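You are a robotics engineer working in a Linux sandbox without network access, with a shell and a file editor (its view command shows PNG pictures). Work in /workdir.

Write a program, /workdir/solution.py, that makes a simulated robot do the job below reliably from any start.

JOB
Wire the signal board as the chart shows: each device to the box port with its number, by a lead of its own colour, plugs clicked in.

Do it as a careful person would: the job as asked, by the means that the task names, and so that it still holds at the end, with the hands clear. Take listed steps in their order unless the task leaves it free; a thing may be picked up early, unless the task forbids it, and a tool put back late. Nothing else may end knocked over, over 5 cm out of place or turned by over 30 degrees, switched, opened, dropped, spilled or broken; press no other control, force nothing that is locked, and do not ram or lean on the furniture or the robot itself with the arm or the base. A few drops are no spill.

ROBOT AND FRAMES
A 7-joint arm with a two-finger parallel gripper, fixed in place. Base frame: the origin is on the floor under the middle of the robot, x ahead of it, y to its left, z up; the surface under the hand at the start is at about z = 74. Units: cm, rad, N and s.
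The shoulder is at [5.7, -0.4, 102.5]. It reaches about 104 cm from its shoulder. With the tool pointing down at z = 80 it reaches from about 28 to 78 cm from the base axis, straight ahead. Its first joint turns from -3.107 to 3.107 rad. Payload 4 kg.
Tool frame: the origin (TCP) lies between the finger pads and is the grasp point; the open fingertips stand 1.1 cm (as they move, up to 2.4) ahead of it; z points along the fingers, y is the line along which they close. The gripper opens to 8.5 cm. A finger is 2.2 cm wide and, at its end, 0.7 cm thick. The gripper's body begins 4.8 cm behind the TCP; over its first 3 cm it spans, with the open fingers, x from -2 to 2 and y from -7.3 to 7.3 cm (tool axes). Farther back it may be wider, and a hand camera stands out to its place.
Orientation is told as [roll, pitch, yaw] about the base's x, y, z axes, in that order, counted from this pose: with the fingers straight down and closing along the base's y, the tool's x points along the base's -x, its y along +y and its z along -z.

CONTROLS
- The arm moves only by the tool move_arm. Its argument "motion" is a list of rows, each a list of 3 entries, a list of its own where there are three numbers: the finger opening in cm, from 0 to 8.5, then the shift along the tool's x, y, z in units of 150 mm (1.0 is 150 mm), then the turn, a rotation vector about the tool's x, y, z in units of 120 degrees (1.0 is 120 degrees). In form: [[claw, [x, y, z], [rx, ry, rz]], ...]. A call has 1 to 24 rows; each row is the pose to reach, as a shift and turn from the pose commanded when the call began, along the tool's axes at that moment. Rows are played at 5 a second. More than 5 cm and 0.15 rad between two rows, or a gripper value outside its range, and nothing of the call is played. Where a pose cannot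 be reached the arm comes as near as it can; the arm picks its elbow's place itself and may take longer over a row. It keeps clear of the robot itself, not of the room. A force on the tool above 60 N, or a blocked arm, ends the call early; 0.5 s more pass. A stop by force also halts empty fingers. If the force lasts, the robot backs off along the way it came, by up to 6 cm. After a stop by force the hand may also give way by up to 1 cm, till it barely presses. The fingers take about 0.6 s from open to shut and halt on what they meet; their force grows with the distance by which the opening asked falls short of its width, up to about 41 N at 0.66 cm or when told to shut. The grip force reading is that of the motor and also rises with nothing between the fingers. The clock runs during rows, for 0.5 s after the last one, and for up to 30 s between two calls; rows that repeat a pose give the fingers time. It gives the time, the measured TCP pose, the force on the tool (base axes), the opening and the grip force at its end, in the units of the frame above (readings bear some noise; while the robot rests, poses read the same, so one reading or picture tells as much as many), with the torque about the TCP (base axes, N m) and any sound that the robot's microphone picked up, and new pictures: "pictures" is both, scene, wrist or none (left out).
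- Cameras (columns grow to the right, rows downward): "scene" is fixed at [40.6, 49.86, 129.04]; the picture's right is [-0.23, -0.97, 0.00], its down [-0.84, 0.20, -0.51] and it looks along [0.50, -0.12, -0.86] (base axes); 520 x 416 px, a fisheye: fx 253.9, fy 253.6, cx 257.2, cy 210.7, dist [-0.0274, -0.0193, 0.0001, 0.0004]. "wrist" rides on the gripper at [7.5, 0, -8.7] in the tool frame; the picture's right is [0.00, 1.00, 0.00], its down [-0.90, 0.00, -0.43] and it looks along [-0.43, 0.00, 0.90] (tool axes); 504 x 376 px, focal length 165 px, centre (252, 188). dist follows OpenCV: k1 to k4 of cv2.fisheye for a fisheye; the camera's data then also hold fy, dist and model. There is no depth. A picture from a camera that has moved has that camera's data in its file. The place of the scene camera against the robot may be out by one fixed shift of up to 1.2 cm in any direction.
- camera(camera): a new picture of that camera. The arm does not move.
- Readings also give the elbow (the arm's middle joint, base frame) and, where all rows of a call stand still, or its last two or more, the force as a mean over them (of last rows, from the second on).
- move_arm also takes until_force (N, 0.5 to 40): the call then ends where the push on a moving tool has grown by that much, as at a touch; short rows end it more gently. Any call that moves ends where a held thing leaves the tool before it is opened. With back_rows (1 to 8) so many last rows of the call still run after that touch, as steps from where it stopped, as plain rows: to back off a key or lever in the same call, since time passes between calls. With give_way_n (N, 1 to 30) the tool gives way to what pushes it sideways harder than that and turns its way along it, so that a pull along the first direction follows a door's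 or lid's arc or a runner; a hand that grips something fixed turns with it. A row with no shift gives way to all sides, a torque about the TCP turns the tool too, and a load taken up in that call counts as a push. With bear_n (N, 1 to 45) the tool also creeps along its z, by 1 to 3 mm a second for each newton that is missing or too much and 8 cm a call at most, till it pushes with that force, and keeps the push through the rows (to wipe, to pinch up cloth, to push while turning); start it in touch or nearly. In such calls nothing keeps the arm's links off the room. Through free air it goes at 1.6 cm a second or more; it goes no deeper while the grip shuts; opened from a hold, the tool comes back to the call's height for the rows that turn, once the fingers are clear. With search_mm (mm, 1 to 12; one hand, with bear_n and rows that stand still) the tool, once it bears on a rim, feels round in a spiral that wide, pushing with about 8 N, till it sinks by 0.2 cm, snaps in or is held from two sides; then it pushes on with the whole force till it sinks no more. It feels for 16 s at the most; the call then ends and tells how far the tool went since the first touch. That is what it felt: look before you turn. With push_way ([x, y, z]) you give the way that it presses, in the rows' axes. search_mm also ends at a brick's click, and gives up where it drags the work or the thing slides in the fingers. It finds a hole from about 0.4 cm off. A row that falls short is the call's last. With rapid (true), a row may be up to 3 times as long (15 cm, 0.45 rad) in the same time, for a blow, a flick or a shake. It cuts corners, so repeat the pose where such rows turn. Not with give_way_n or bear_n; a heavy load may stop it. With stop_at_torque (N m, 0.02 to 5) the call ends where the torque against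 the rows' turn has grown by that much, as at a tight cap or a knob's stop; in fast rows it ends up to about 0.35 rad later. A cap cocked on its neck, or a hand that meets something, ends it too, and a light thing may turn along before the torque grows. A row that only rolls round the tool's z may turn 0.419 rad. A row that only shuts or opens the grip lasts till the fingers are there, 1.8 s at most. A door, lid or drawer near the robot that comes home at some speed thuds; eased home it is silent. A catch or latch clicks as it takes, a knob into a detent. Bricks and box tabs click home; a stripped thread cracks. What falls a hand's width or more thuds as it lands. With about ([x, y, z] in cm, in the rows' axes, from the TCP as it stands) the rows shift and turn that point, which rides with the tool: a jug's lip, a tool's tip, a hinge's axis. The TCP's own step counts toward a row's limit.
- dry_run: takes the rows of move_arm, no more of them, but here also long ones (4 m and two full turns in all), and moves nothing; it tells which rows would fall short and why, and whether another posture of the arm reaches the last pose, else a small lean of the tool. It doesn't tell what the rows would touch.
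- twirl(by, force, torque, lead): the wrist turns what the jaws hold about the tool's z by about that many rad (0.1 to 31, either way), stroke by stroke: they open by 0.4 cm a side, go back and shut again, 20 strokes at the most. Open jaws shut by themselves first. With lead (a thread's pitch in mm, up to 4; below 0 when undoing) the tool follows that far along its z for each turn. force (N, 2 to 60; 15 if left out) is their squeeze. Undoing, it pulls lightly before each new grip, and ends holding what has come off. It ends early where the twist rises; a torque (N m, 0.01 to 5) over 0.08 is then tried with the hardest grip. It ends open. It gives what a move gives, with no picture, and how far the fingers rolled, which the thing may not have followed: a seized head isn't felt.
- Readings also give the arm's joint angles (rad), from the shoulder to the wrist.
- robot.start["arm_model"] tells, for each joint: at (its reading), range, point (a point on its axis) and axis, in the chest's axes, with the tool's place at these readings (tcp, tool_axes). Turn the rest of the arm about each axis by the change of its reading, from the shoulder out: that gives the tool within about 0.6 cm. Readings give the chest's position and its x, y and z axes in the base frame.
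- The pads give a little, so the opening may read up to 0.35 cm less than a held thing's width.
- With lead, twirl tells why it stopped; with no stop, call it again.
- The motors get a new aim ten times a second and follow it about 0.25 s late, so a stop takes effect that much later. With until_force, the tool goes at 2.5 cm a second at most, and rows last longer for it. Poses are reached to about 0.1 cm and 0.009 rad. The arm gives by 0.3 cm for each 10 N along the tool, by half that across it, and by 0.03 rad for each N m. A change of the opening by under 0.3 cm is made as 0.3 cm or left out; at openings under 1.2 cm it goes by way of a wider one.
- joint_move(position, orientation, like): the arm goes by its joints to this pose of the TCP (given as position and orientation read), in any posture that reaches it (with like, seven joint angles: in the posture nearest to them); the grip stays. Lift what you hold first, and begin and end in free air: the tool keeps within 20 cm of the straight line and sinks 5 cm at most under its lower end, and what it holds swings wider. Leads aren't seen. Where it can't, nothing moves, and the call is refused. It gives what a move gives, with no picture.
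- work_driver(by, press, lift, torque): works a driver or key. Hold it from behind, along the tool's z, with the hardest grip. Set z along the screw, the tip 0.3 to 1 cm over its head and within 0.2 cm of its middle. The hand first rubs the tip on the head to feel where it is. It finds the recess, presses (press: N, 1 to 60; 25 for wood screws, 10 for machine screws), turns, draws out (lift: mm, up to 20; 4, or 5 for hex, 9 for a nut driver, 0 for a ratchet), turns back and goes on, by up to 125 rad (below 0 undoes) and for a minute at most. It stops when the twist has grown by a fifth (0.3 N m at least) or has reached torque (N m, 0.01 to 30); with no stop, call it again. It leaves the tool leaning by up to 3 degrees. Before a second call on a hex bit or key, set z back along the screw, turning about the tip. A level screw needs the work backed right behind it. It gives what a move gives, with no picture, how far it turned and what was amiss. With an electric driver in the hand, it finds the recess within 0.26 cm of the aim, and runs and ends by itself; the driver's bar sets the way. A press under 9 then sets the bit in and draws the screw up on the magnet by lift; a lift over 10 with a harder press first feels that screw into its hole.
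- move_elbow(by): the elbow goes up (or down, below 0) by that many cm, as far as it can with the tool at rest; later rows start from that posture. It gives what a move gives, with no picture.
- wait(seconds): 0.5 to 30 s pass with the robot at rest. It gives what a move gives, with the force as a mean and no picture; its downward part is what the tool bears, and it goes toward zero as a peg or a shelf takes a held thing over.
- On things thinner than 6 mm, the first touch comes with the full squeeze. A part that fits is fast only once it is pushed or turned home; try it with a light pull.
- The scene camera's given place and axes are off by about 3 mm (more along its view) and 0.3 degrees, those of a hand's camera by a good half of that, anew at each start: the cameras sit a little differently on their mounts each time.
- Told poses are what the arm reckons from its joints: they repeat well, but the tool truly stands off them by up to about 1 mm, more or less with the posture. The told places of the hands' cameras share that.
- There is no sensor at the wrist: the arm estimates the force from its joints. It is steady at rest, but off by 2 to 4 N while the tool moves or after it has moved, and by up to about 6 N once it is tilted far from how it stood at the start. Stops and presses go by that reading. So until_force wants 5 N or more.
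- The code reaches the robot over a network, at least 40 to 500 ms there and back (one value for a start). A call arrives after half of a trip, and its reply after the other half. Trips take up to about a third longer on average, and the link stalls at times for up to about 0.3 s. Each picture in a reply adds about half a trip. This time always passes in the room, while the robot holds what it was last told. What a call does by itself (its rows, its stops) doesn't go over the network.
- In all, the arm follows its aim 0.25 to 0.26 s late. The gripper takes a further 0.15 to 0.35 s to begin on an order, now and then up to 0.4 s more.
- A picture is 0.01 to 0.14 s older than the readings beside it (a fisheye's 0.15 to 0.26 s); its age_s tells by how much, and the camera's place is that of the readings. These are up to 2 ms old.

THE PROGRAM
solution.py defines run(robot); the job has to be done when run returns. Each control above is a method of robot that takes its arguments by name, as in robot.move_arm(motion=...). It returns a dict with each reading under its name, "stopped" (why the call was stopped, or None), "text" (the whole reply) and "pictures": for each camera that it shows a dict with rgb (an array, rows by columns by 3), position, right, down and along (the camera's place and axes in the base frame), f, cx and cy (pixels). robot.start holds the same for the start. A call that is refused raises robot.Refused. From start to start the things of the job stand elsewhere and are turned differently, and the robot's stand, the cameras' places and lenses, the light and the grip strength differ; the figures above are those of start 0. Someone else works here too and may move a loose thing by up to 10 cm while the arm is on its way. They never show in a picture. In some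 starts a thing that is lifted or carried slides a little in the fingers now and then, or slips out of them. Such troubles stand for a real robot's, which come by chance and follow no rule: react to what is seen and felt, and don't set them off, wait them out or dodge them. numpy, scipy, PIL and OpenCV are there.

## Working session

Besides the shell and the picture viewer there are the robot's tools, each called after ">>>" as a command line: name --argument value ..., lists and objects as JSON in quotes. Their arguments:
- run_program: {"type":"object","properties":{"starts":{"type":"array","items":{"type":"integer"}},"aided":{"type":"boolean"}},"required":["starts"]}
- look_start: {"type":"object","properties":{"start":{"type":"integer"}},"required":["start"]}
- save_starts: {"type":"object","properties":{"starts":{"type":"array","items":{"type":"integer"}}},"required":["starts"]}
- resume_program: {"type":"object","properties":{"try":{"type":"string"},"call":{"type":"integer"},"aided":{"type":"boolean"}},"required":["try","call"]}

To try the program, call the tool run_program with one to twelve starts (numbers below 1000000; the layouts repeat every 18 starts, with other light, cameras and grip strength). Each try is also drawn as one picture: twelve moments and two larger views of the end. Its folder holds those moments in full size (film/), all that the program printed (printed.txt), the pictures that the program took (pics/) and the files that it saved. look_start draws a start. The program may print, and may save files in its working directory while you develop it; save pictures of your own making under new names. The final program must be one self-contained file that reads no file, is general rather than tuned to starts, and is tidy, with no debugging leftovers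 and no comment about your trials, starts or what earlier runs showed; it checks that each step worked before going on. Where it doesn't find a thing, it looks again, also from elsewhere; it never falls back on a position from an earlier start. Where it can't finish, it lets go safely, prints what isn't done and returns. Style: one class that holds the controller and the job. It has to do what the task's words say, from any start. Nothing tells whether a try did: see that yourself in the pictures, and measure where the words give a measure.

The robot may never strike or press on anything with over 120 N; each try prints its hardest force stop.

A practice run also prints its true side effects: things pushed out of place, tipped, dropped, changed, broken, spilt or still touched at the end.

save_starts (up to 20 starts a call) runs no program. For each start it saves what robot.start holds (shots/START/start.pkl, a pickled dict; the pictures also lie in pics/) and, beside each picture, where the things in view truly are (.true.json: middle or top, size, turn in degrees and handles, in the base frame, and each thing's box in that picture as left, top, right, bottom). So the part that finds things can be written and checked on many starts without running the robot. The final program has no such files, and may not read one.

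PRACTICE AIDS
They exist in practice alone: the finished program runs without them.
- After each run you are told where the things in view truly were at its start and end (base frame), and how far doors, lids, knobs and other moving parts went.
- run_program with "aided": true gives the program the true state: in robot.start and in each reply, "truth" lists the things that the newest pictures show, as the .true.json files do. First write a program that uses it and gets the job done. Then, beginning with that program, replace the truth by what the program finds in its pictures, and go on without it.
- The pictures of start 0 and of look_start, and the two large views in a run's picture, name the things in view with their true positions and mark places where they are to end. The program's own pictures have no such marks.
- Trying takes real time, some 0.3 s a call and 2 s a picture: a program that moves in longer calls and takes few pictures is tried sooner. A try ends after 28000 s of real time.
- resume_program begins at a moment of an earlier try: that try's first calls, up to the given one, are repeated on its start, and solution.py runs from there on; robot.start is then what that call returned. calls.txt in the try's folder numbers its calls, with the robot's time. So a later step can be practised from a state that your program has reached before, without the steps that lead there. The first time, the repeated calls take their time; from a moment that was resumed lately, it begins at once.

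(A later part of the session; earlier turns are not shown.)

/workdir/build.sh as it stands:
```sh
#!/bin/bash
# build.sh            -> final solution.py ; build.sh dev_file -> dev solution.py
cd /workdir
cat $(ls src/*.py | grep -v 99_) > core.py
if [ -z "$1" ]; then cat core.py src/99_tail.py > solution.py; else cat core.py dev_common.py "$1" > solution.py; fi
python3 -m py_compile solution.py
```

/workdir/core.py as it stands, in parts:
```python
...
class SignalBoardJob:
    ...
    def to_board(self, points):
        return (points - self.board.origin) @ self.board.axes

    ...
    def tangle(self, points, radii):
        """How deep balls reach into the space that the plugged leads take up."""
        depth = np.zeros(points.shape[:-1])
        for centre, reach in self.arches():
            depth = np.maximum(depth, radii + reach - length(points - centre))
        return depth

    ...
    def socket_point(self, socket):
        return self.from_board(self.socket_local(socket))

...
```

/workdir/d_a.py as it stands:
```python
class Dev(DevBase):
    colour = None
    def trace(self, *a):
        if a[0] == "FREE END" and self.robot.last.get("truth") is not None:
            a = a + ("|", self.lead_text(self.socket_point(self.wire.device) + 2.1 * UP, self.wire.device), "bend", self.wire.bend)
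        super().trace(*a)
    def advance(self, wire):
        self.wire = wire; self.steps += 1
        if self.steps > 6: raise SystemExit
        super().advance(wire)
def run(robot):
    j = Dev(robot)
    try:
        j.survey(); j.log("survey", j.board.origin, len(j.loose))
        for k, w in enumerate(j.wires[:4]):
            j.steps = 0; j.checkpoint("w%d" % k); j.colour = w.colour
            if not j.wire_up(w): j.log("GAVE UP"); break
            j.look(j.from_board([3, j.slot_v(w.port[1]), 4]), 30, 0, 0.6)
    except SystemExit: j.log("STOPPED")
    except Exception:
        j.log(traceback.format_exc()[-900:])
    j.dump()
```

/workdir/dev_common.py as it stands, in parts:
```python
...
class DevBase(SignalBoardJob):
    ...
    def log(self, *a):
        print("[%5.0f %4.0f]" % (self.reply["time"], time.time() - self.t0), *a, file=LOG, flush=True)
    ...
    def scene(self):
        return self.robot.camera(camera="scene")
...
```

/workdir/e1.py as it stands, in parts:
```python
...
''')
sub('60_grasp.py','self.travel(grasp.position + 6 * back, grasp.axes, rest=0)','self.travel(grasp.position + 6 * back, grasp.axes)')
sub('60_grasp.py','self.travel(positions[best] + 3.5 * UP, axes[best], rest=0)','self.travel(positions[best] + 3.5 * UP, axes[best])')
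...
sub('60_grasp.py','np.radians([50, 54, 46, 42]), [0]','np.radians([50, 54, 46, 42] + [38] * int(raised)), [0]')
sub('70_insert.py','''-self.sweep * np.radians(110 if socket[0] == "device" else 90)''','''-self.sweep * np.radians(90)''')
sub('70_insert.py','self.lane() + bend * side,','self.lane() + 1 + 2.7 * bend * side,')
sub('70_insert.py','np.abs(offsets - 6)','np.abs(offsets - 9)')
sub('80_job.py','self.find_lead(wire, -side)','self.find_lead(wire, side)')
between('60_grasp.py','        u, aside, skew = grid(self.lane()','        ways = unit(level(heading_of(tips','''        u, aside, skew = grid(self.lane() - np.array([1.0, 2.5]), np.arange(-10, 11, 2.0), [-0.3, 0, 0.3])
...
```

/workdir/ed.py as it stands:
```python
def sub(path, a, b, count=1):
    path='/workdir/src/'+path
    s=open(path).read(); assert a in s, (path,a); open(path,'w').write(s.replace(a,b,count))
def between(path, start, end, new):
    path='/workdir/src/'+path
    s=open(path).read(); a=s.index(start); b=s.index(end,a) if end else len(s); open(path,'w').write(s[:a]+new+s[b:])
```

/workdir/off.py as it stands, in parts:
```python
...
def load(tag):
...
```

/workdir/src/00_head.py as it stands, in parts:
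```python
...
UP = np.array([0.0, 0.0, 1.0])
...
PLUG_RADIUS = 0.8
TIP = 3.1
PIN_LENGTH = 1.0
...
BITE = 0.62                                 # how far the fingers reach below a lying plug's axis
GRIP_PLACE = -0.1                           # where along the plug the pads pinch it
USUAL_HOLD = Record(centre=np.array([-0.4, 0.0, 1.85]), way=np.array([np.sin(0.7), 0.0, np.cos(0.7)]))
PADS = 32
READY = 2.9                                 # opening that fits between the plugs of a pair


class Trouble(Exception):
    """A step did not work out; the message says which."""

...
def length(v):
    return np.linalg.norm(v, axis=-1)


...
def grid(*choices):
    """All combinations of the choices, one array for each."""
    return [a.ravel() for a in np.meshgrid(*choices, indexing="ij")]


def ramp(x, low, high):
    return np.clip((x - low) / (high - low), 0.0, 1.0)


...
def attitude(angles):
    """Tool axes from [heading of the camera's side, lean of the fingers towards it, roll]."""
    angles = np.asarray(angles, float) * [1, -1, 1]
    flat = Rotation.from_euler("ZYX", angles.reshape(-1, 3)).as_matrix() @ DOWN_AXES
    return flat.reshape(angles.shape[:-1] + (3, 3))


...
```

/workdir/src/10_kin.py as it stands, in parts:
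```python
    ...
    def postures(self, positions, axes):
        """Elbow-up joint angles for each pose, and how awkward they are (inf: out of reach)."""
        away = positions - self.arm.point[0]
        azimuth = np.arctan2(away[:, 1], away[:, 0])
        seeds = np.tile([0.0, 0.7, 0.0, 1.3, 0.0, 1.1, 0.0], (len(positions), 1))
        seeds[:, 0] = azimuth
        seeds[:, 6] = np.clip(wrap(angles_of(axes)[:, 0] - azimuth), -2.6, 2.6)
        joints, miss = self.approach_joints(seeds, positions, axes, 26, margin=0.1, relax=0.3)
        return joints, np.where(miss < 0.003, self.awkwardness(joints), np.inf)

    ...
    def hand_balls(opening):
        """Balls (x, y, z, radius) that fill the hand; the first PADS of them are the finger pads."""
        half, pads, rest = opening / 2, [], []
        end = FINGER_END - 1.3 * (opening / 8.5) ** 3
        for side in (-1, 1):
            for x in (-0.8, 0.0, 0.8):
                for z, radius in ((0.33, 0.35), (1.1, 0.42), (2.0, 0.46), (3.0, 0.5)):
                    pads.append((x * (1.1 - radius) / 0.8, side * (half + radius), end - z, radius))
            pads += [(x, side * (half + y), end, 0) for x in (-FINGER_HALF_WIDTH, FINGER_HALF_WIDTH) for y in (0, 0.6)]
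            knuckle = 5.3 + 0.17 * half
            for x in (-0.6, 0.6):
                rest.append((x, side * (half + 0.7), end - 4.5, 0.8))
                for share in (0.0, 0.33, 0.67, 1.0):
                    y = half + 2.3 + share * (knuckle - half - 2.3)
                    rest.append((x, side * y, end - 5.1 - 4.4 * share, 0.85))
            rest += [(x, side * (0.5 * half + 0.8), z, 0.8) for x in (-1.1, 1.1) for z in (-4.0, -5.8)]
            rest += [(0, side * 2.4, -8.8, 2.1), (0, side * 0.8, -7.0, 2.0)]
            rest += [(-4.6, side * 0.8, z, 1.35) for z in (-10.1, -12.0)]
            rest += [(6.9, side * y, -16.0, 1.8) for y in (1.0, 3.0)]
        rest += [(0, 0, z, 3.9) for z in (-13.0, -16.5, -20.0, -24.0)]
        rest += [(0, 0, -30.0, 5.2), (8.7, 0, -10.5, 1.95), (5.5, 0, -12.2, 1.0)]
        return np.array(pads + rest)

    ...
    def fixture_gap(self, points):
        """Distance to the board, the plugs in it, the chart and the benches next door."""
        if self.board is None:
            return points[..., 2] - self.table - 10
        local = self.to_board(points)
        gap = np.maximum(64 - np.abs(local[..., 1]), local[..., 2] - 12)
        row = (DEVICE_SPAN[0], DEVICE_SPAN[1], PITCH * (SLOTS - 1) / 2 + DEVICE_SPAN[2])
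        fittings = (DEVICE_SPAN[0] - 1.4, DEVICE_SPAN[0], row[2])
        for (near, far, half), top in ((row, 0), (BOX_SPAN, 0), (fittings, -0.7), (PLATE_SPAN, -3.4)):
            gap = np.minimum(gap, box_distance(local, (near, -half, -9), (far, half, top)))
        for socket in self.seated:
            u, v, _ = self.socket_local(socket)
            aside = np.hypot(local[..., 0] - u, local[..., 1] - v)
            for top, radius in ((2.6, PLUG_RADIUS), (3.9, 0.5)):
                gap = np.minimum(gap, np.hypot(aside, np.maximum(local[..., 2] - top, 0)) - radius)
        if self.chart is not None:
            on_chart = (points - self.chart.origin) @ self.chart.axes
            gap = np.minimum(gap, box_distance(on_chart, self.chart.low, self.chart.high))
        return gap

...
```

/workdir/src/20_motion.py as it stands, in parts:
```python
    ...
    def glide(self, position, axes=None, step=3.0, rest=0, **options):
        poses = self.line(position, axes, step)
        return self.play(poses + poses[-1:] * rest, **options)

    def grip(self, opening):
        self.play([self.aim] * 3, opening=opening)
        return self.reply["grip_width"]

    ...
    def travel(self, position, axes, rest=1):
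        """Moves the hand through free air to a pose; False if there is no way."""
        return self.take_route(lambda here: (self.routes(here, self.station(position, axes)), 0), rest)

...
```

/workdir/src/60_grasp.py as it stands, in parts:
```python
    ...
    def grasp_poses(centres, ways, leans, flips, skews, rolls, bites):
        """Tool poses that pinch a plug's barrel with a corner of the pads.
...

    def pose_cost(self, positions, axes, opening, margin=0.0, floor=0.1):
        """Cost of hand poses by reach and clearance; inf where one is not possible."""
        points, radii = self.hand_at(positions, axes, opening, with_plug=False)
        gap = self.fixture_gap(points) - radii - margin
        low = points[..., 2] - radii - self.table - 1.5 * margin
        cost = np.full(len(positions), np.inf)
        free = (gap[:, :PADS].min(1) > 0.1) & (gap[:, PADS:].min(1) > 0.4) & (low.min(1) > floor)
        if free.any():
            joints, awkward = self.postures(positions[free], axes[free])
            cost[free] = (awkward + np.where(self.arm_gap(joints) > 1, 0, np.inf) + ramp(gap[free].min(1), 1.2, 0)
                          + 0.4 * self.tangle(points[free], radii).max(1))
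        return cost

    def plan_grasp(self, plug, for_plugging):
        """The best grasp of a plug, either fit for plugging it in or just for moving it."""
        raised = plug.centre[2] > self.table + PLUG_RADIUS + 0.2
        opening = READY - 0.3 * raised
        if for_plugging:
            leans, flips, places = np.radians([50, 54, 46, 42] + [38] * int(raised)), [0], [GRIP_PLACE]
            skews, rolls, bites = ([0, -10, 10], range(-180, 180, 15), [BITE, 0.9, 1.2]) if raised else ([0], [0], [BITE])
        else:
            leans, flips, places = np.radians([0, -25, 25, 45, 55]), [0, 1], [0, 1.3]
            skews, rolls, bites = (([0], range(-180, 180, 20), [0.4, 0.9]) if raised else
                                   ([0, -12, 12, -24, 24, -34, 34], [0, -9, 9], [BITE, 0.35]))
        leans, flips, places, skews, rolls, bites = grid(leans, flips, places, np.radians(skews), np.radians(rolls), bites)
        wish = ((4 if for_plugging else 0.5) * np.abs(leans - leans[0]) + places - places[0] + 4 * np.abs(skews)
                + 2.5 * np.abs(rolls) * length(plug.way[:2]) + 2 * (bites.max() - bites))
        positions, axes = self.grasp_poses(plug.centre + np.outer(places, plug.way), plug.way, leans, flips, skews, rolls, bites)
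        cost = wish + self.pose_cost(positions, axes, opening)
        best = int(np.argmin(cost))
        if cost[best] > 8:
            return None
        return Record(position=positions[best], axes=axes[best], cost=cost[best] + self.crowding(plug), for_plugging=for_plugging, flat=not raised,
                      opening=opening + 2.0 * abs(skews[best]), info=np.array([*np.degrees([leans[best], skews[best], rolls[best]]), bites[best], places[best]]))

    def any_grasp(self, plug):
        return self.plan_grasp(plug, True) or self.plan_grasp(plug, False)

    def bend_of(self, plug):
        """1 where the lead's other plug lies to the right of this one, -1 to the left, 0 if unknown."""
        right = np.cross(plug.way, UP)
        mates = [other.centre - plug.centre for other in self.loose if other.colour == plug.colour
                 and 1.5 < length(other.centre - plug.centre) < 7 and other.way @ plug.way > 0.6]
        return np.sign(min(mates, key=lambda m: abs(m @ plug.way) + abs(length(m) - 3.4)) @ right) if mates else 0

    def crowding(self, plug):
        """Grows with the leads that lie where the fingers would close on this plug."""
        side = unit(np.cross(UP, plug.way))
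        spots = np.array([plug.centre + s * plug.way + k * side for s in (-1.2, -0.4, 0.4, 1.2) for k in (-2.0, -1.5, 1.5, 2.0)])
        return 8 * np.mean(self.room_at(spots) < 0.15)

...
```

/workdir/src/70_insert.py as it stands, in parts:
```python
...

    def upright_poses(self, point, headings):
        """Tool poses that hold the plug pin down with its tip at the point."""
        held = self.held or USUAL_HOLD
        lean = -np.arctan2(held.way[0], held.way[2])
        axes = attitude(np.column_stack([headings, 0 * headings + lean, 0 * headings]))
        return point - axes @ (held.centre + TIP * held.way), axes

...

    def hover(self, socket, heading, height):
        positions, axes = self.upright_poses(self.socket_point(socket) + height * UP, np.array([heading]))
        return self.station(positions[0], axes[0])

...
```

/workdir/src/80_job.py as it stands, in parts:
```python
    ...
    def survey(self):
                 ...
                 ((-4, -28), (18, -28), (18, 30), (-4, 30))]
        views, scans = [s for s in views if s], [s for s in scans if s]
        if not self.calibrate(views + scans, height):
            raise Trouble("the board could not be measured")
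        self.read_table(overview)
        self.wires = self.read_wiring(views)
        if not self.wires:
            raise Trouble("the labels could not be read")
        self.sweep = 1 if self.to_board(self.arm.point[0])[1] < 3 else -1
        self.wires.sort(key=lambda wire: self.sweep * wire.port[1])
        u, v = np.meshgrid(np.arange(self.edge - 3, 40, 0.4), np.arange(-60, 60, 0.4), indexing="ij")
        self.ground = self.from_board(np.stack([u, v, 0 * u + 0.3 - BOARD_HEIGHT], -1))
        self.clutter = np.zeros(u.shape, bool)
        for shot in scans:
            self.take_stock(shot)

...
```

```bash
cd /workdir; python3 - <<'E'
from ed import *
sub('00_head.py','PADS = 32\n','''PADS = 32
# Ways to pinch a plug: the lean of the fingers against it, whether the camera is over its tail, and a cost.
STEEP = ((50, 0, 0.0), (54, 0, 0.3), (46, 0, 0.3), (42, 0, 0.6))
SHALLOW = ((-24, 1, 0.0), (-30, 1, 0.4), (-37, 1, 1.0), (50, 0, 2.0), (44, 0, 2.0), (38, 0, 2.2))
ROUGH = tuple((lean, flip, abs(lean) / 115) for lean in (0, -25, 25, 45, 55) for flip in (0, 1))
''')
between('60_grasp.py','    def plan_grasp(','    def bend_of(','''    def plan_grasp(self, plug, styles):
        """The best grasp of a plug in one of these styles; all but the rough ones are fit for plugging."""
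        raised = plug.centre[2] > self.table + PLUG_RADIUS + 0.2
        for_plugging = styles is not ROUGH
        if for_plugging:
            places = [GRIP_PLACE]
            skews, rolls, bites = ([0, -10, 10], range(-180, 180, 15), [BITE, 0.9]) if raised else ([0, -8, 8], [0], [BITE])
        else:
            places = [0, 1.3]
            skews, rolls, bites = (([0], range(-180, 180, 20), [0.4, 0.9]) if raised else
                                   ([0, -12, 12, -24, 24, -34, 34], [0, -9, 9], [BITE, 0.35]))
        style, places, skews, rolls, bites = grid(range(len(styles)), places, np.radians(skews), np.radians(rolls), bites)
        leans, flips, wish = np.array(styles)[style].T
        wish = (wish + places - places[0] + (8 if for_plugging else 4) * np.abs(skews)
                + 2.5 * np.abs(rolls) * length(plug.way[:2]) + 2 * (bites.max() - bites))
        positions, axes = self.grasp_poses(plug.centre + np.outer(places, plug.way), plug.way, np.radians(leans),
                                           flips, skews, rolls, bites)
        cost = wish + self.pose_cost(positions, axes, READY)
        best = int(np.argmin(cost))
        if cost[best] > 8:
            return None
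        return Record(position=positions[best], axes=axes[best], cost=cost[best] + self.crowding(plug),
                      for_plugging=for_plugging, flat=not raised, opening=READY + 2.0 * abs(skews[best]),
                      info=np.array([leans[best], *np.degrees([skews[best], rolls[best]]), bites[best], places[best]]))

''')
between('70_insert.py','    def upright_poses(','    def hover(','''    def upright_poses(self, point, bearings, held=None):
        """Tool poses that hold the plug pin down with its tip at the point, the hand standing off along the bearings."""
        held = held or self.held or USUAL_HOLD
        lean = -np.arctan2(held.way[0], held.way[2])
        axes = attitude(np.column_stack([bearings + np.pi * (lean > 0), 0 * bearings + lean, 0 * bearings]))
        return point - axes @ (held.centre + TIP * held.way), axes

    def rate_bearings(self, socket, held=None):
        """The bearings from which the hand might plug into a socket, and their costs."""
        bearings = np.radians(np.arange(-175, 180, 5))
        positions, axes = self.upright_poses(self.socket_point(socket) - PIN_LENGTH * UP, bearings, held)
        cost = sum(self.pose_cost(positions - back * axes[:, :, 2], axes, READY - 0.5, shyness=1.0) for back in (0, 6))
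        cost += np.abs(np.abs(bearings) - np.pi / 2) + 0.5 * (self.sweep * bearings > 0)
        return bearings, cost + 3 * ramp(np.abs(bearings), 1.4, 0.7)

    def plan_insertion(self, socket, side=0):
        """The bearing from which the hand best reaches a socket, if need be from the given side."""
        bearings, cost = self.rate_bearings(socket)
        best = int(np.argmin(cost + 3 * (side * bearings < 0)))
        self.trace("insertion", socket, np.degrees(bearings[best]), cost[best])
        if not np.isfinite(cost[best]):
            raise Trouble("the socket cannot be reached")
        return bearings[best]

    def styles_for(self, socket):
        """The ways to pinch a lead's second plug, with the cost of reaching the socket in each."""
        styles = []
        for lean, flip, wish in SHALLOW:
            angle = np.radians(lean)
            held = Record(centre=USUAL_HOLD.centre * [np.sign(lean), 1, 1],
                          way=np.array([np.sign(lean) * np.cos(angle), 0, abs(np.sin(angle))]))
            styles.append((lean, flip, wish + min(0.5 * self.rate_bearings(socket, held)[1].min(), 9)))
        return styles

''')
sub('60_grasp.py','def pose_cost(self, positions, axes, opening, margin=0.0, floor=0.1):','def pose_cost(self, positions, axes, opening, margin=0.0, floor=0.1, shyness=0.4):')
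sub('60_grasp.py','+ 0.4 * self.tangle(','+ shyness * self.tangle(')
E
cat > t_ins2.py <<'E'
from off import *
import itertools
j,shots,D=load('032_start0')
perm={0:2,1:0,2:3,3:1,4:4,5:7,6:5,7:8,8:6}
j.trace=lambda *a:None
ch=j.chart; rel=ch.origin-j.board.origin
for x,y in itertools.product((46.25,56.25,66.25),(-3,7,17)):
    j.board.origin=np.array([x,y,78.0]); ch.origin=j.board.origin+rel; j.seated=set(); out=[]
    j.sweep = 1 if j.to_board(j.arm.point[0])[1] < 3 else -1
    j.wires=sorted([Record(device=("device",d),port=("port",p),colour="blue") for d,p in perm.items()],key=lambda w:j.sweep*w.port[1])
    for w in j.wires:
        for s in (w.device,w.port):
            a=np.radians(66); held=Record(centre=np.array([0.4,0,1.85]),way=np.array([-np.sin(a),0,np.cos(a)])) if s[0]=="port" else None
            hs,c=j.rate_bearings(s,held); b=np.argmin(c)
            out.append("%s%d:%4d/%.1f"%(s[0][0],s[1],np.degrees(hs[b]),c[b])); j.seated.add(s)
    print("%2d %3d"%(x,y)," ".join(out[::2]))
    print("      "," ".join(out[1::2]))
E
./build.sh d_a.py; python3 t_ins2.py
```

```text
46  -3 d1: -90/0.4 d3: -90/0.4 d0:  90/0.9 d2: -85/1.5 d4: -90/0.4 d6: -90/0.4 d8: -90/0.4 d5:-150/5.8 d7: -85/1.5
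       p0: -90/0.6 p1: -90/0.6 p2: -90/0.6 p3: -90/0.6 p4: -95/0.7 p5:-100/0.7 p6: -95/1.1 p7:-110/0.9 p8:-115/1.0
46   7 d1: -90/0.4 d3: -90/0.4 d0:  90/0.9 d2: -85/1.5 d4: -90/0.4 d6: -90/0.4 d8: -90/0.4 d5: -95/6.0 d7: -85/1.5
       p0: -85/0.7 p1: -90/0.7 p2: -90/0.6 p3: -90/0.6 p4: -90/0.6 p5: -90/0.6 p6: -90/0.6 p7: -95/0.7 p8:-100/0.8
46  17 d1: -90/0.4 d3: -90/0.4 d0: 110/1.2 d2: -85/1.5 d4: -90/0.4 d6: -90/0.4 d8: -90/0.4 d5: 160/5.5 d7: -85/1.5
       p0: -85/0.7 p1: -85/0.7 p2: -85/0.7 p3: -85/0.7 p4: -90/0.6 p5: -90/0.6 p6: -90/0.6 p7: -90/0.6 p8: -90/0.6
56  -3 d1: -90/0.4 d3: -90/0.4 d0:  90/0.9 d2: -85/1.5 d4: -90/0.4 d6: -90/0.4 d8: -95/0.5 d5: 160/4.3 d7: -90/1.5
       p0: -90/0.6 p1: -90/0.6 p2: -90/0.7 p3: -95/0.7 p4:-100/0.7 p5:-100/1.0 p6:-100/1.8 p7:-110/1.1 p8:-119/1.1
56   7 d1: -90/0.4 d3: -90/0.4 d0: 100/1.1 d2: -85/1.5 d4: -90/0.4 d6: -90/0.4 d8: -90/0.4 d5: 165/4.1 d7: -85/1.5
       p0: -90/0.6 p1: -90/0.6 p2: -90/0.6 p3: -90/0.6 p4: -90/0.6 p5: -95/0.7 p6: -95/0.8 p7:-105/0.8 p8:-105/0.9
56  17 d1: -90/0.4 d3: -90/0.4 d0: 115/1.4 d2: -85/1.5 d4: -90/0.4 d6: -90/0.4 d8: -90/0.4 d5: 150/4.2 d7: -85/1.5
       p0: -90/0.6 p1: -90/0.6 p2: -90/0.6 p3: -90/0.6 p4: -90/0.6 p5: -90/0.6 p6: -90/0.6 p7: -95/0.7 p8: -95/0.7
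66  -3 d1: -90/0.4 d3: -90/0.4 d0: 100/1.1 d2: -85/1.5 d4: -90/0.4 d6: -95/0.5 d8:-105/0.6 d5:-150/4.3 d7:-150/2.4
       p0: -95/0.7 p1: -95/1.0 p2:-100/0.7 p3:-105/0.8 p4:-110/0.9 p5:-110/1.9 p6:-115/5.1 p7:-175/inf p8:-125/1.2
66   7 d1: -90/0.4 d3: -90/0.4 d0: 110/1.2 d2: -85/1.5 d4: -90/0.4 d6: -90/0.4 d8: -95/0.5 d5:-175/5.1 d7: -90/1.5
       p0: -90/0.6 p1: -95/0.7 p2: -95/0.7 p3: -95/0.7 p4:-100/0.7 p5:-100/1.0 p6:-105/1.7 p7:-110/0.9 p8:-115/1.0
66  17 d1: -90/0.4 d3: -90/0.4 d0: 130/1.6 d2: -85/1.5 d4: -90/0.4 d6: -90/0.4 d8: -90/0.4 d5: 150/2.9 d7: -85/1.5
       p0: -90/0.6 p1: -90/0.6 p2: -90/0.6 p3: -95/0.7 p4: -95/0.7 p5: -95/0.7 p6:-100/1.1 p7:-100/0.7 p8:-105/0.8
```

```bash
cd /workdir; python3 - <<'E'
from ed import *
sub('10_kin.py','((2.6, PLUG_RADIUS), (3.9, 0.5))','((2.6, PLUG_RADIUS), (7.0, 0.5))')
sub('80_job.py','self.to_board(self.arm.point[0])[1] < 3 else','self.to_board(self.arm.point[0])[1] < 0 else')
E
sed -i 's/\[1\] < 3 else/[1] < 0 else/' t_ins2.py; ./build.sh d_a.py; python3 t_ins2.py; python3 - <<'E'
import json
for k in range(18):
    T=json.load(open('/workdir/shots/%d/pics/000_scene.true.json'%k)) if False else None
E
grep -h survey runs/0[23]*/log.txt | sort -u -k4,5 | head -30
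```

```text
46  -3 d7:  90/0.4 d5:  90/0.4 d8: -90/0.9 d6:  10/9.5 d4:  90/0.4 d2:  90/0.4 d0:  90/0.4 d3: -10/9.6 d1:  10/9.7
       p8:  90/0.7 p7:  90/0.6 p6:  90/0.6 p5:  90/0.6 p4:  90/0.6 p3:  90/0.6 p2:  95/0.7 p1: 100/0.8 p0: 105/0.9
46   7 d1: -90/0.4 d3: -90/0.4 d0:  90/0.9 d2: 165/5.4 d4: -90/0.4 d6: -90/0.4 d8: -90/0.4 d5:  10/9.7 d7: -10/9.6
       p0: -85/0.7 p1: -90/0.7 p2: -90/0.6 p3: -90/0.6 p4: -90/0.6 p5: -90/0.6 p6: -90/0.6 p7: -95/0.7 p8:-100/0.8
46  17 d1: -90/0.4 d3: -90/0.4 d0: 110/1.2 d2: 165/3.3 d4: -90/0.4 d6: -90/0.4 d8: -90/0.4 d5: -14/9.9 d7: -10/9.5
       p0: -85/0.7 p1: -85/0.7 p2: -85/0.7 p3: -85/0.7 p4: -90/0.6 p5: -90/0.6 p6: -90/0.6 p7: -90/0.6 p8: -90/0.6
56  -3 d7:  90/0.4 d5:  90/0.4 d8: -95/1.0 d6: 170/4.5 d4:  90/0.4 d2:  90/0.4 d0:  90/0.4 d3: 165/3.9 d1: 175/3.8
       p8:  90/0.6 p7:  90/0.6 p6:  90/0.6 p5:  90/0.6 p4:  95/0.7 p3: 100/0.7 p2:  95/1.1 p1: 105/0.9 p0: 110/1.0
56   7 d1: -90/0.4 d3: -90/0.4 d0: 100/1.1 d2:-170/4.6 d4: -90/0.4 d6: -90/0.4 d8: -90/0.4 d5: 170/4.4 d7:-175/4.9
       p0: -90/0.6 p1: -90/0.6 p2: -90/0.6 p3: -90/0.6 p4: -90/0.6 p5: -95/0.7 p6: -95/0.8 p7:-105/0.8 p8:-105/0.9
56  17 d1: -90/0.4 d3: -90/0.4 d0: 115/1.4 d2: 165/3.6 d4: -90/0.4 d6: -90/0.4 d8: -90/0.4 d5:-170/4.6 d7: 170/4.3
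       p0: -90/0.6 p1: -90/0.6 p2: -90/0.6 p3: -90/0.6 p4: -90/0.6 p5: -90/0.6 p6: -90/0.6 p7: -95/0.7 p8: -95/0.7
66  -3 d7:  90/0.4 d5:  90/0.4 d8:-105/1.1 d6: 170/5.1 d4:  90/0.4 d2:  90/0.4 d0: 100/0.6 d3: 175/5.3 d1:-170/5.6
       p8:  95/0.7 p7:  95/0.7 p6:  95/0.7 p5: 100/0.7 p4: 105/0.8 p3: 105/1.0 p2: 105/3.1 p1: 110/1.5 p0: 119/1.1
66   7 d1: -90/0.4 d3: -90/0.4 d0: 110/1.2 d2:-170/5.5 d4: -90/0.4 d6: -90/0.4 d8: -95/0.5 d5:-175/5.1 d7:-170/5.6
       p0: -90/0.6 p1: -95/0.7 p2: -95/0.7 p3: -95/0.7 p4:-100/0.7 p5:-100/1.0 p6:-105/1.7 p7:-110/0.9 p8:-115/1.0
66  17 d1: -90/0.4 d3: -90/0.4 d0: 130/1.6 d2: 165/2.8 d4: -90/0.4 d6: -90/0.4 d8: -90/0.4 d5:-170/5.2 d7:-175/5.1
       p0: -90/0.6 p1: -90/0.6 p2: -90/0.6 p3: -95/0.7 p4: -95/0.7 p5: -95/0.7 p6:-100/1.1 p7:-100/0.7 p8:-105/0.8
[   58   40] survey [46.26  6.99 78.03] 18
[   60   34] survey [46.27  7.   78.03] 18
[   55   35] survey [51.16  6.93 77.98] 18
[   53   50] survey [51.17  6.93 78.07] 17
[   53   50] survey [51.2  16.97 78.07] 18
[   52   35] survey [51.21 16.97 78.04] 18
[   58   37] survey [51.22  2.   78.04] 18
[   56   38] survey [51.24  1.98 78.04] 18
[   53   33] survey [56.2   1.94 77.93] 18
[   59   37] survey [61.2  -3.04 78.02] 18
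[   59   49] survey [61.21 -3.04 78.03] 18
[   58   37] survey [61.22 -3.04 78.05] 18
[   58   38] survey [61.23 11.99 78.1 ] 18
[   57   39] survey [61.24 12.   78.1 ] 18
```

```bash
cd /workdir; python3 - <<'E'
from ed import *
sub('60_grasp.py','    def bend_of(','''    def any_grasp(self, plug, styles):
        return self.plan_grasp(plug, styles) or self.plan_grasp(plug, ROUGH)

    def bend_of(''')
E
cat > d_u.py <<'E'
class Dev(DevBase): pass
def run(robot):
    j = Dev(robot, "/workdir/runs/032_start0/ck_w1.pkl")
    try:
        s = ("device", 1); j.seated.remove(s)
        tip = j.socket_point(s) - PIN_LENGTH * UP
        P, A = j.upright_poses(tip, np.radians([-90.0]))
        j.opening = READY
        j.travel(P[0] - 6 * A[0][:, 2], A[0]); j.glide(P[0], step=0.5, rest=2); j.log("w", j.grip(0.0), j.reply["ft_force"])
        for k in range(1, 16):
            j.glide(P[0] + 0.08 * k * UP, rest=2); j.log(k, j.position - P[0], j.reply["ft_force"], j.reply.get("heard"))
        j.clicked = False
        for k in range(15, -6, -1):
            j.glide(P[0] + 0.08 * k * UP, rest=2); j.log(k, j.position - P[0], j.reply["ft_force"], j.reply.get("heard"))
            if j.clicked: break
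        j.glide(P[0], rest=2)
        j.grip(READY); j.glide(P[0] - 7 * A[0][:, 2]); j.seated.add(s)
        # push the port plug sideways at its barrel top
        s = ("port", 0); j.seated.remove(s)
        tip = j.socket_point(s) + (0.8 - PIN_LENGTH) * UP
        P, A = j.upright_poses(tip + [0, -3.2, 0], np.radians([-90.0]))
        j.opening = 0.0
        j.travel(P[0] - 6 * A[0][:, 2], A[0]); j.glide(P[0], step=0.5, rest=2)
        for k in range(12, 30):
            j.glide(P[0] + [0, 0.12 * k, 0], rest=2); j.log(k, j.position - P[0], j.reply["ft_force"], j.reply.get("heard"))
            if abs(j.reply["ft_force"][1]) > 25: break
        j.glide(P[0]); j.glide(P[0] - 9 * A[0][:, 2])
    except Exception:
        j.log(traceback.format_exc()[-900:])
E
./build.sh d_u.py
```

```text
(no output)
```

>>> resume_program --try "032_start0" --call 90

```text
start 0: the program ran to its end; ended at 278 s after 64 calls; force stops 0; side effects: none; picture: runs/033_start0/film.png
truly, at the start (base frame, cm): yellow lead middle [69.1, 34.3, 74.3]; yellow plug middle [68.3, 24.2, 74.8], turned 111.0 degrees; yellow plug middle [71.7, 24.6, 74.8], turned 153.0 degrees; blue lead middle [43.0, 41.1, 74.3]; blue plug middle [38.2, 32.3, 74.8], turned 28.0 degrees; blue plug middle [41.4, 31.2, 74.8], turned 133.0 degrees; yellow lead middle [71.3, 43.4, 74.5]; yellow plug middle [70.0, 33.3, 74.8], turned -7.0 degrees; yellow plug middle [73.7, 33.5, 74.8], turned 5.0 degrees; blue lead middle [49.6, 42.2, 74.3]; blue plug middle [48.5, 32.2, 74.8], turned 50.0 degrees; blue plug middle [51.8, 32.4, 74.8], turned 155.0 degrees; red lead middle [40.3, 2.4, 74.3]; red plug middle [37.0, 12.0, 74.8], turned -144.0 degrees; red plug middle [40.4, 12.5, 74.8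], turned -17.0 degrees; blue lead middle [70.0, -22.1, 74.3]
truly, at the end (base frame, cm): yellow lead middle [69.1, 34.3, 74.3]; yellow plug middle [68.3, 24.2, 74.8], turned 111.0 degrees; yellow plug middle [71.7, 24.6, 74.8], turned 153.0 degrees; blue lead middle [56.1, 20.5, 82.3]; blue plug middle [60.3, 23.9, 79.7], turned -115.0 degrees; blue plug middle [51.2, 19.6, 79.6], turned -89.0 degrees; yellow lead middle [71.3, 43.4, 74.5]; yellow plug middle [70.0, 33.3, 74.8], turned -7.0 degrees; yellow plug middle [73.7, 33.5, 74.8], turned 5.0 degrees; blue lead middle [49.7, 42.2, 74.3]; blue plug middle [48.5, 32.2, 74.8], turned 33.0 degrees; blue plug middle [51.8, 32.4, 74.8], turned 154.0 degrees; red lead middle [40.3, 2.4, 74.3]; red plug middle [37.0, 12.0, 74.8], turned -144.0 degrees; red plug middle [40.4, 12.5, 74.8], turned -17.0 degrees; yellow lead middle [53.5, -33.4, 74.3]
```

```bash
cd /workdir; cut -c13-130 runs/033_start0/log.txt
```

```text
 w 1.55 [0.1, -0.6, 2.6]
 1 [-0.02  0.12  0.01] [0.2, -0.5, 2.8] None
 2 [-0.02  0.12  0.01] [0.6, -0.6, -0.8] None
 3 [-0.02  0.13  0.01] [0.4, -1.3, -4.2] None
 4 [-0.02  0.11  0.06] [0.7, -2.0, -6.8] None
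 5 [-0.02  0.1   0.17] [0.3, 0.9, -7.3] None
 6 [-0.02  0.11  0.22] [-0.4, -0.5, -7.6] None
 7 [-0.02  0.1   0.32] [0.1, 1.1, -7.0] None
 8 [-0.01  0.12  0.37] [-0.4, -0.4, -7.5] None
 9 [-0.02  0.1   0.9 ] [-0.1, -0.2, 3.5] pop
 10 [-0.02  0.11  0.9 ] [-0.4, -0.9, 3.4] None
 11 [-0.02  0.11  0.9 ] [0.4, 0.1, 3.5] None
 12 [-0.02  0.11  0.9 ] [1.0, 0.5, 1.1] None
 13 [-0.02  0.11  1.  ] [1.3, -0.2, 0.0] None
 14 [-0.02  0.11  1.  ] [1.3, -0.2, 0.0] None
 15 [-0.02  0.11  1.1 ] [1.1, 0.2, 1.0] None
 15 [-0.02  0.11  1.1 ] [1.1, 0.2, 1.1] None
 14 [-0.02  0.1   1.1 ] [1.1, 0.3, 1.1] None
 13 [-0.02  0.1   1.01] [0.5, 0.8, 1.8] None
 12 [-0.02  0.1   0.96] [0.4, 0.8, 3.5] None
 11 [-0.03  0.11  0.92] [0.5, 1.0, 4.3] None
 10 [-0.03  0.11  0.9 ] [0.4, 1.0, 4.8] None
 9 [-0.01  0.08  0.84] [-1.2, 1.0, 5.8] None
 8 [-0.01  0.08  0.81] [-1.4, 0.9, 6.3] None
 7 [-0.    0.09  0.75] [-1.1, 0.4, 8.3] None
 6 [-0.02  0.08  0.62] [-1.3, 0.6, 8.0] None
 5 [-0.02  0.08  0.58] [-1.4, 0.7, 9.7] None
 4 [-0.02  0.08  0.57] [-1.5, 0.7, 10.2] None
 3 [-0.01  0.07  0.54] [-1.9, 0.3, 11.8] None
 2 [-0.01  0.07  0.53] [-2.1, 0.3, 12.2] None
 1 [-0.01  0.07  0.49] [-2.3, 0.1, 14.0] None
 0 [-0.02  0.08  0.47] [-2.3, 0.0, 14.5] None
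 -1 [-0.02  0.07  0.43] [-2.4, -0.5, 16.3] None
 -2 [-0.02  0.07  0.42] [-2.6, -0.6, 16.9] None
 -3 [-0.    0.07  0.4 ] [-2.9, -1.0, 18.2] None
 -4 [-0.    0.07  0.38] [-3.0, -1.1, 18.7] None
 -5 [-0.01  0.07 -0.01] [-1.3, 0.2, 12.4] snap
 12 [0.01 1.44 0.04] [-0.5, 0.0, 2.2] None
 13 [0.04 1.54 0.04] [-0.5, 0.0, 2.2] None
 14 [-0.04  1.67  0.01] [-0.3, -0.7, 1.4] None
 15 [-0.01  1.72  0.05] [-0.3, -2.0, 2.0] None
 16 [0.05 1.8  0.05] [-1.4, -3.7, 2.6] None
 17 [0.04 1.83 0.03] [-0.9, -4.4, 3.9] None
 18 [0.05 1.92 0.08] [-1.5, -4.8, 3.7] None
 19 [0.07 1.95 0.09] [-1.7, -5.4, 5.0] None
 20 [0.1  2.06 0.1 ] [-1.2, -6.2, 4.5] None
 21 [0.1  2.11 0.12] [-1.4, -6.9, 4.5] None
 22 [0.12 2.17 0.12] [-1.8, -7.8, 4.7] None
 23 [0.1  2.2  0.13] [-1.2, -8.2, 4.7] None
 24 [0.17 2.24 0.14] [-2.3, -9.1, 5.8] None
 25 [0.2  2.29 0.17] [-3.1, -10.1, 6.8] None
 26 [0.18 2.33 0.18] [-2.6, -10.6, 6.8] None
 27 [0.19 2.39 0.18] [-2.9, -11.5, 7.0] None
 28 [0.22 2.45 0.2 ] [-3.3, -12.3, 7.1] None
 29 [0.25 2.49 0.2 ] [-3.6, -12.7, 7.0] None
```

```bash
cd /workdir; python3 - <<'E'
from ed import *
sub('10_kin.py','((2.6, PLUG_RADIUS), (7.0, 0.5))','((2.6, PLUG_RADIUS), (4.6, 0.4))')
sub('10_kin.py','rest += [(0, 0, -30.0, 5.2),','rest += [(0, 0, -2.6, 1.2), (0, 0, -30.0, 5.2),')
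E
sed -i 's/(-3,7,17)/(2,7,12,17)/; s/^    print("      "," ".join(out\[1::2\]))//' t_ins2.py; ./build.sh d_a.py; python3 t_ins2.py; python3 - <<'E'
import json,glob
import numpy as np
for k in range(18):
    f=glob.glob('/workdir/shots/%d/pics/*scene.true.json'%k)[0]
    T=json.load(open(f)); T=T if isinstance(T,list) else T.get('things',T)
    print(k,[ (t['name'],t['centre']) for t in T if 'red plug' in t['name']][:1], end='; ')
E
```

```text
46   2 d1: -90/0.4 d3: -90/0.4 d0:  90/0.9 d2: -20/9.1 d4: -90/0.4 d6: -90/0.4 d8: -90/0.4 d5:  10/9.6 d7: -20/9.5
46   7 d1: -90/0.4 d3: -90/0.4 d0:  90/0.9 d2: 165/5.2 d4: -90/0.4 d6: -90/0.4 d8: -90/0.4 d5: -20/9.6 d7: -20/9.3
46  12 d1: -90/0.4 d3: -90/0.4 d0: 100/1.1 d2: 160/5.1 d4: -90/0.4 d6: -90/0.4 d8: -90/0.4 d5: -20/9.6 d7: -20/9.2
46  17 d1: -90/0.4 d3: -90/0.4 d0: 110/1.2 d2: 160/2.4 d4: -90/0.4 d6: -90/0.4 d8: -90/0.4 d5: 160/5.7 d7: -20/9.1
56   2 d1: -90/0.4 d3: -90/0.4 d0:  95/1.0 d2:-160/4.7 d4: -90/0.4 d6: -90/0.4 d8: -90/0.4 d5: 165/4.3 d7:-175/5.1
56   7 d1: -90/0.4 d3: -90/0.4 d0: 100/1.1 d2:-165/4.4 d4: -90/0.4 d6: -90/0.4 d8: -90/0.4 d5: 165/4.1 d7: 160/4.4
56  12 d1: -90/0.4 d3: -90/0.4 d0: 110/1.2 d2: 160/4.1 d4: -90/0.4 d6: -90/0.4 d8: -90/0.4 d5: 175/4.4 d7: 165/4.3
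56  17 d1: -90/0.4 d3: -90/0.4 d0: 115/1.4 d2: 160/2.4 d4: -90/0.4 d6: -90/0.4 d8: -90/0.4 d5:-165/4.4 d7: 165/4.1
66   2 d1: -90/0.4 d3: -90/0.4 d0: 105/1.1 d2:-170/5.1 d4: -90/0.4 d6: -90/0.4 d8:-100/0.6 d5:-175/5.3 d7: 170/5.6
66   7 d1: -90/0.4 d3: -90/0.4 d0: 110/1.2 d2: 160/4.6 d4: -90/0.4 d6: -90/0.4 d8: -95/0.5 d5:-175/5.1 d7:-170/5.6
66  12 d1: -90/0.4 d3: -90/0.4 d0: 119/1.4 d2: 160/2.8 d4: -90/0.4 d6: -90/0.4 d8: -90/0.4 d5:-170/5.1 d7:-175/5.2
66  17 d1: -90/0.4 d3: -90/0.4 d0: 130/1.6 d2: 160/2.4 d4: -90/0.4 d6: -90/0.4 d8: -90/0.4 d5:-165/5.2 d7:-175/5.1
0 [('red plug', [37.0, 12.0, 74.8])]; 1 [('red plug', [36.4, 21.9, 74.8])]; 2 [('red plug', [36.9, 4.7, 74.8])]; 3 [('red plug', [37.5, 17.1, 74.8])]; 4 [('red plug', [34.0, 15.6, 74.8])]; 5 [('red plug', [48.9, 16.4, 74.8])]; 6 [('red plug', [47.2, 17.5, 74.8])]; 7 [('red plug', [49.1, 6.3, 74.8])]; 8 [('red plug', [43.7, 7.3, 74.8])]; 9 [('red plug', [38.3, 16.9, 74.8])]; 10 [('red plug', [44.7, -0.1, 74.8])]; 11 [('red plug', [42.1, 11.7, 74.8])]; 12 [('red plug', [41.6, 12.4, 74.8])]; 13 [('red plug', [32.3, 7.6, 74.8])]; 14 [('red plug', [37.8, 6.7, 74.8])]; 15 [('red plug', [53.4, 14.1, 74.8])]; 16 [('red plug', [37.4, 8.1, 74.8])]; 17 [('red plug', [49.2, -1.7, 74.8])]; 
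```

```bash
cd /workdir; cat > t_ins2.py <<'E'
from off import *
import itertools
j,shots,D=load('032_start0')
perm={0:2,1:0,2:3,3:1,4:4,5:7,6:5,7:8,8:6}
j.trace=lambda *a:None
ch=j.chart; rel=ch.origin-j.board.origin
for x,y in itertools.product((46.25,51.25,56.25,66.25),(2,7,17)):
    j.board.origin=np.array([x,y,78.0]); ch.origin=j.board.origin+rel; j.seated=set(); out=[]
    j.sweep = 1 if j.to_board(j.arm.point[0])[1] < 0 else -1
    j.wires=sorted([Record(device=("device",d),port=("port",p),colour="blue") for d,p in perm.items()],key=lambda w:j.sweep*w.port[1])
    for w in j.wires:
        if w.device[1] in (2,5,7):
            out.append(" d%d:"%w.device[1])
            for al in (40,33,27):
                a=np.radians(al); held=Record(centre=np.array([-0.4,0,1.85]),way=np.array([np.sin(a),0,np.cos(a)]))
                hs,c=j.rate_bearings(w.device,held); b=np.argmin(c)
                out.append("%4d/%.1f"%(np.degrees(hs[b]),c[b]))
        j.seated|={w.device,w.port}
    print("%2d %3d"%(x,y)," ".join(out))
E
python3 t_ins2.py
```

```text
46   2  d2:  -20/9.1  165/3.8  -85/3.8  d5:   10/9.6   10/9.8  105/5.0  d7:  -20/9.5 -160/6.2  -85/3.8
46   7  d2:  165/5.2  170/3.4  -85/3.8  d5:  -20/9.6   10/9.8  165/4.8  d7:  -20/9.3   -5/9.3  -85/3.8
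46  17  d2:  160/2.4  165/2.3  165/2.6  d5:  160/5.7  165/3.6  155/5.0  d7:  -20/9.1   -5/9.3  -85/3.8
51   2  d2:  165/4.5 -165/5.0  -85/3.8  d5: -175/inf  165/4.4  105/5.0  d7: -165/5.8 -160/6.1  -85/3.8
51   7  d2:  175/4.5  160/5.2  155/3.7  d5: -175/inf  165/5.8  105/5.0  d7:   20/11.7  160/4.4  -85/3.8
51  17  d2:  160/2.4  165/2.5  165/2.6  d5:  170/4.5 -170/5.4  155/4.0  d7: -175/inf  175/4.6  -85/3.8
56   2  d2: -165/4.3  160/5.6  -85/3.8  d5:  165/4.3 -165/6.4  105/5.0  d7:  170/4.7 -160/5.3 -155/3.5
56   7  d2: -165/4.4  160/4.5  155/3.4  d5:  165/4.1 -175/6.6  105/5.0  d7:  160/4.4 -165/6.2  -85/3.8
56  17  d2:  160/2.4  165/2.5  165/2.5  d5: -165/4.4  160/5.1  155/3.7  d7:  165/4.2 -175/6.6  -85/3.8
66   2  d2: -170/5.1  160/4.5  155/3.3  d5: -175/5.4 -170/5.8 -155/3.4  d7:  170/5.7 -160/4.0 -155/2.5
66   7  d2:  160/4.6  160/3.3  165/2.9  d5: -175/5.1 -165/5.9  155/3.8  d7: -170/5.6 -160/5.3 -155/3.0
66  17  d2:  160/2.4  165/2.3  170/2.2  d5: -165/5.2  160/3.9  160/3.0  d7: -175/5.1 -165/5.8  155/3.8
```

```bash
cd /workdir; python3 - <<'E'
from ed import *
sub('10_kin.py','((2.6, PLUG_RADIUS), (4.6, 0.4))','((2.6, PLUG_RADIUS), (5.0, 0.4))')
sub('10_kin.py','rest += [(0, 0, -2.6, 1.2), (0, 0, -30.0, 5.2),','rest += [(0, 0, -2.6, 1.2), (1.6, 0, -2.6, 0.8), (0, 0, -30.0, 5.2),')
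sub('10_kin.py','26, margin=0.1, relax=0.3)','26, margin=0.06, relax=0.3)')
E
sed -i 's/(40,33,27)/(40,34,29,25)/' t_ins2.py; ./build.sh d_a.py; python3 t_ins2.py
```

```text
46   2  d2:  -14/9.3  165/5.5  175/6.6  170/6.7  d5:   10/9.6   10/9.7   10/10.6 -175/7.7  d7:  -14/9.7 -165/7.2  175/7.0 -170/6.2
46   7  d2:  165/8.0  175/5.3  170/6.1  170/5.8  d5:   10/9.7   10/9.7   10/10.6 -170/7.9  d7:  -14/9.5   -5/9.5 -170/7.6 -170/7.3
46  17  d2:  165/3.0  165/2.5  170/3.2  170/3.0  d5:  -14/9.7  170/3.8 -175/6.5  170/6.3  d7:  -14/9.3   -5/9.4  170/4.9  170/8.1
51   2  d2:  170/4.7 -175/5.1 -175/7.2  170/6.0  d5: -175/inf  165/5.7 -170/7.1 -170/6.7  d7: -170/5.7  170/6.6 -175/6.6 -170/5.5
51   7  d2:  175/6.5  165/5.7  170/5.7  170/5.0  d5: -175/inf  170/5.5 -170/7.7  170/7.1  d7:   14/11.9  175/5.4 -170/7.0 -170/6.2
51  17  d2:  165/3.5  165/2.7  170/3.1  170/2.9  d5:  175/4.8 -170/6.3  170/6.4  170/5.6  d7:  -14/10.1  175/5.4 -175/7.6  170/6.9
56   2  d2: -165/4.7 -170/6.5  170/6.1  170/5.2  d5: -175/5.0 -165/6.5 -170/6.5 -170/5.5  d7: -175/5.2 -170/6.1 -170/5.6 -170/4.7
56   7  d2: -165/4.7  165/5.3  170/5.3  170/4.3  d5: -170/4.9 -175/6.5 -170/6.8  170/6.0  d7: -175/5.1 -170/6.3 -170/6.2 -170/5.3
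56  17  d2:  165/3.3  165/2.7  170/2.9  170/2.7  d5: -165/4.7 -170/6.7  170/5.7  170/4.8  d7: -165/4.9 -175/6.5  170/6.9  170/5.8
66   2  d2: -170/5.4  165/5.8  170/4.7  170/3.4  d5: -165/5.4 -170/5.8 -170/5.2 -170/3.8  d7: -175/5.7 -165/5.4 -170/4.2 -170/2.9
66   7  d2: -165/5.6  165/4.5  170/3.8  170/2.9  d5: -175/5.3 -165/6.1 -170/5.5  170/4.2  d7: -170/5.6 -170/5.9 -170/4.9 -170/3.4
66  17  d2:  165/2.6  165/2.5  170/2.4 -175/2.1  d5: -170/5.5  165/5.2  170/4.3  170/3.1  d7: -175/5.3 -165/6.1  170/5.5  170/4.1
```

```bash
cd /workdir; python3 - <<'E'
from ed import *
sub('10_kin.py','((2.6, PLUG_RADIUS), (5.0, 0.4))','((2.6, PLUG_RADIUS), (3.9, 0.4))')
sub('10_kin.py','rest += [(0, 0, -2.6, 1.2), (1.6, 0, -2.6, 0.8), (0, 0, -30.0, 5.2),','rest += [(1.6, 0, -1.5, 1.3), (0, 0, -30.0, 5.2),')
E
./build.sh d_a.py; python3 t_ins2.py
```

```text
46   2  d2:  145/4.6  145/3.7  135/3.5  140/3.2  d5: -145/8.4 -145/6.1 -135/4.2 -130/2.9  d7: -145/5.1 -145/3.7 -140/2.6 -130/2.4
46   7  d2:  150/3.3  145/3.1  150/3.1  140/3.1  d5:  145/6.7  155/4.8  135/4.0  130/3.4  d7: -145/6.3 -145/5.8 -135/3.0 -130/2.4
46  17  d2:  160/2.3  165/2.2  165/2.4  165/2.5  d5:  145/3.6  145/3.4  140/3.0  135/2.9  d7:  150/5.4  150/6.4  135/4.1 -119/3.7
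51   2  d2:  145/3.9  145/3.1  145/3.2  140/3.1  d5: -155/5.9  165/5.4 -135/2.9 -130/2.5  d7: -145/4.0 -145/2.7 -140/2.5 -140/2.3
51   7  d2:  150/2.8  150/2.9  150/2.9  140/3.1  d5:  160/5.5  170/5.4  135/3.1 -130/2.8  d7: -160/5.5 -145/5.1 -135/2.6 -130/2.4
51  17  d2:  160/2.3  160/2.4  165/2.4  165/2.4  d5:  145/3.2  145/3.1  145/3.0  135/2.9  d7:  160/4.7  175/5.4  135/3.5 -130/2.9
56   2  d2:  145/3.2  145/3.0  145/3.1 -130/3.0  d5: -175/5.0 -145/4.8 -135/2.6 -135/2.4  d7: -145/3.0 -145/2.5 -145/2.3 -140/2.3
56   7  d2:  150/2.8  150/2.9  155/2.9  140/3.1  d5: -170/4.9  145/5.3  135/3.1 -130/2.5  d7: -145/5.0 -145/4.1 -140/2.5 -140/2.3
56  17  d2:  160/2.3  160/2.4  165/2.3  170/2.3  d5:  145/3.2  145/3.1  150/2.9  135/2.9  d7: -165/4.8  145/4.9  135/3.5 -130/2.5
66   2  d2:  145/3.2  150/2.9  155/2.8 -130/2.4  d5: -145/4.5 -145/3.2 -140/2.5 -135/2.4  d7: -145/2.6 -150/2.4 -150/2.2 -160/2.2
66   7  d2:  150/2.8  155/2.6  155/2.6 -130/2.4  d5:  145/4.8  145/3.5 -140/2.6 -135/2.4  d7: -145/3.4 -145/2.6 -145/2.3 -140/2.3
66  17  d2:  160/2.3  165/2.2  170/2.1 -175/2.0  d5:  150/2.8  150/2.9  155/2.6 -135/2.4  d7:  145/4.2  145/3.3 -135/2.6 -140/2.3
```

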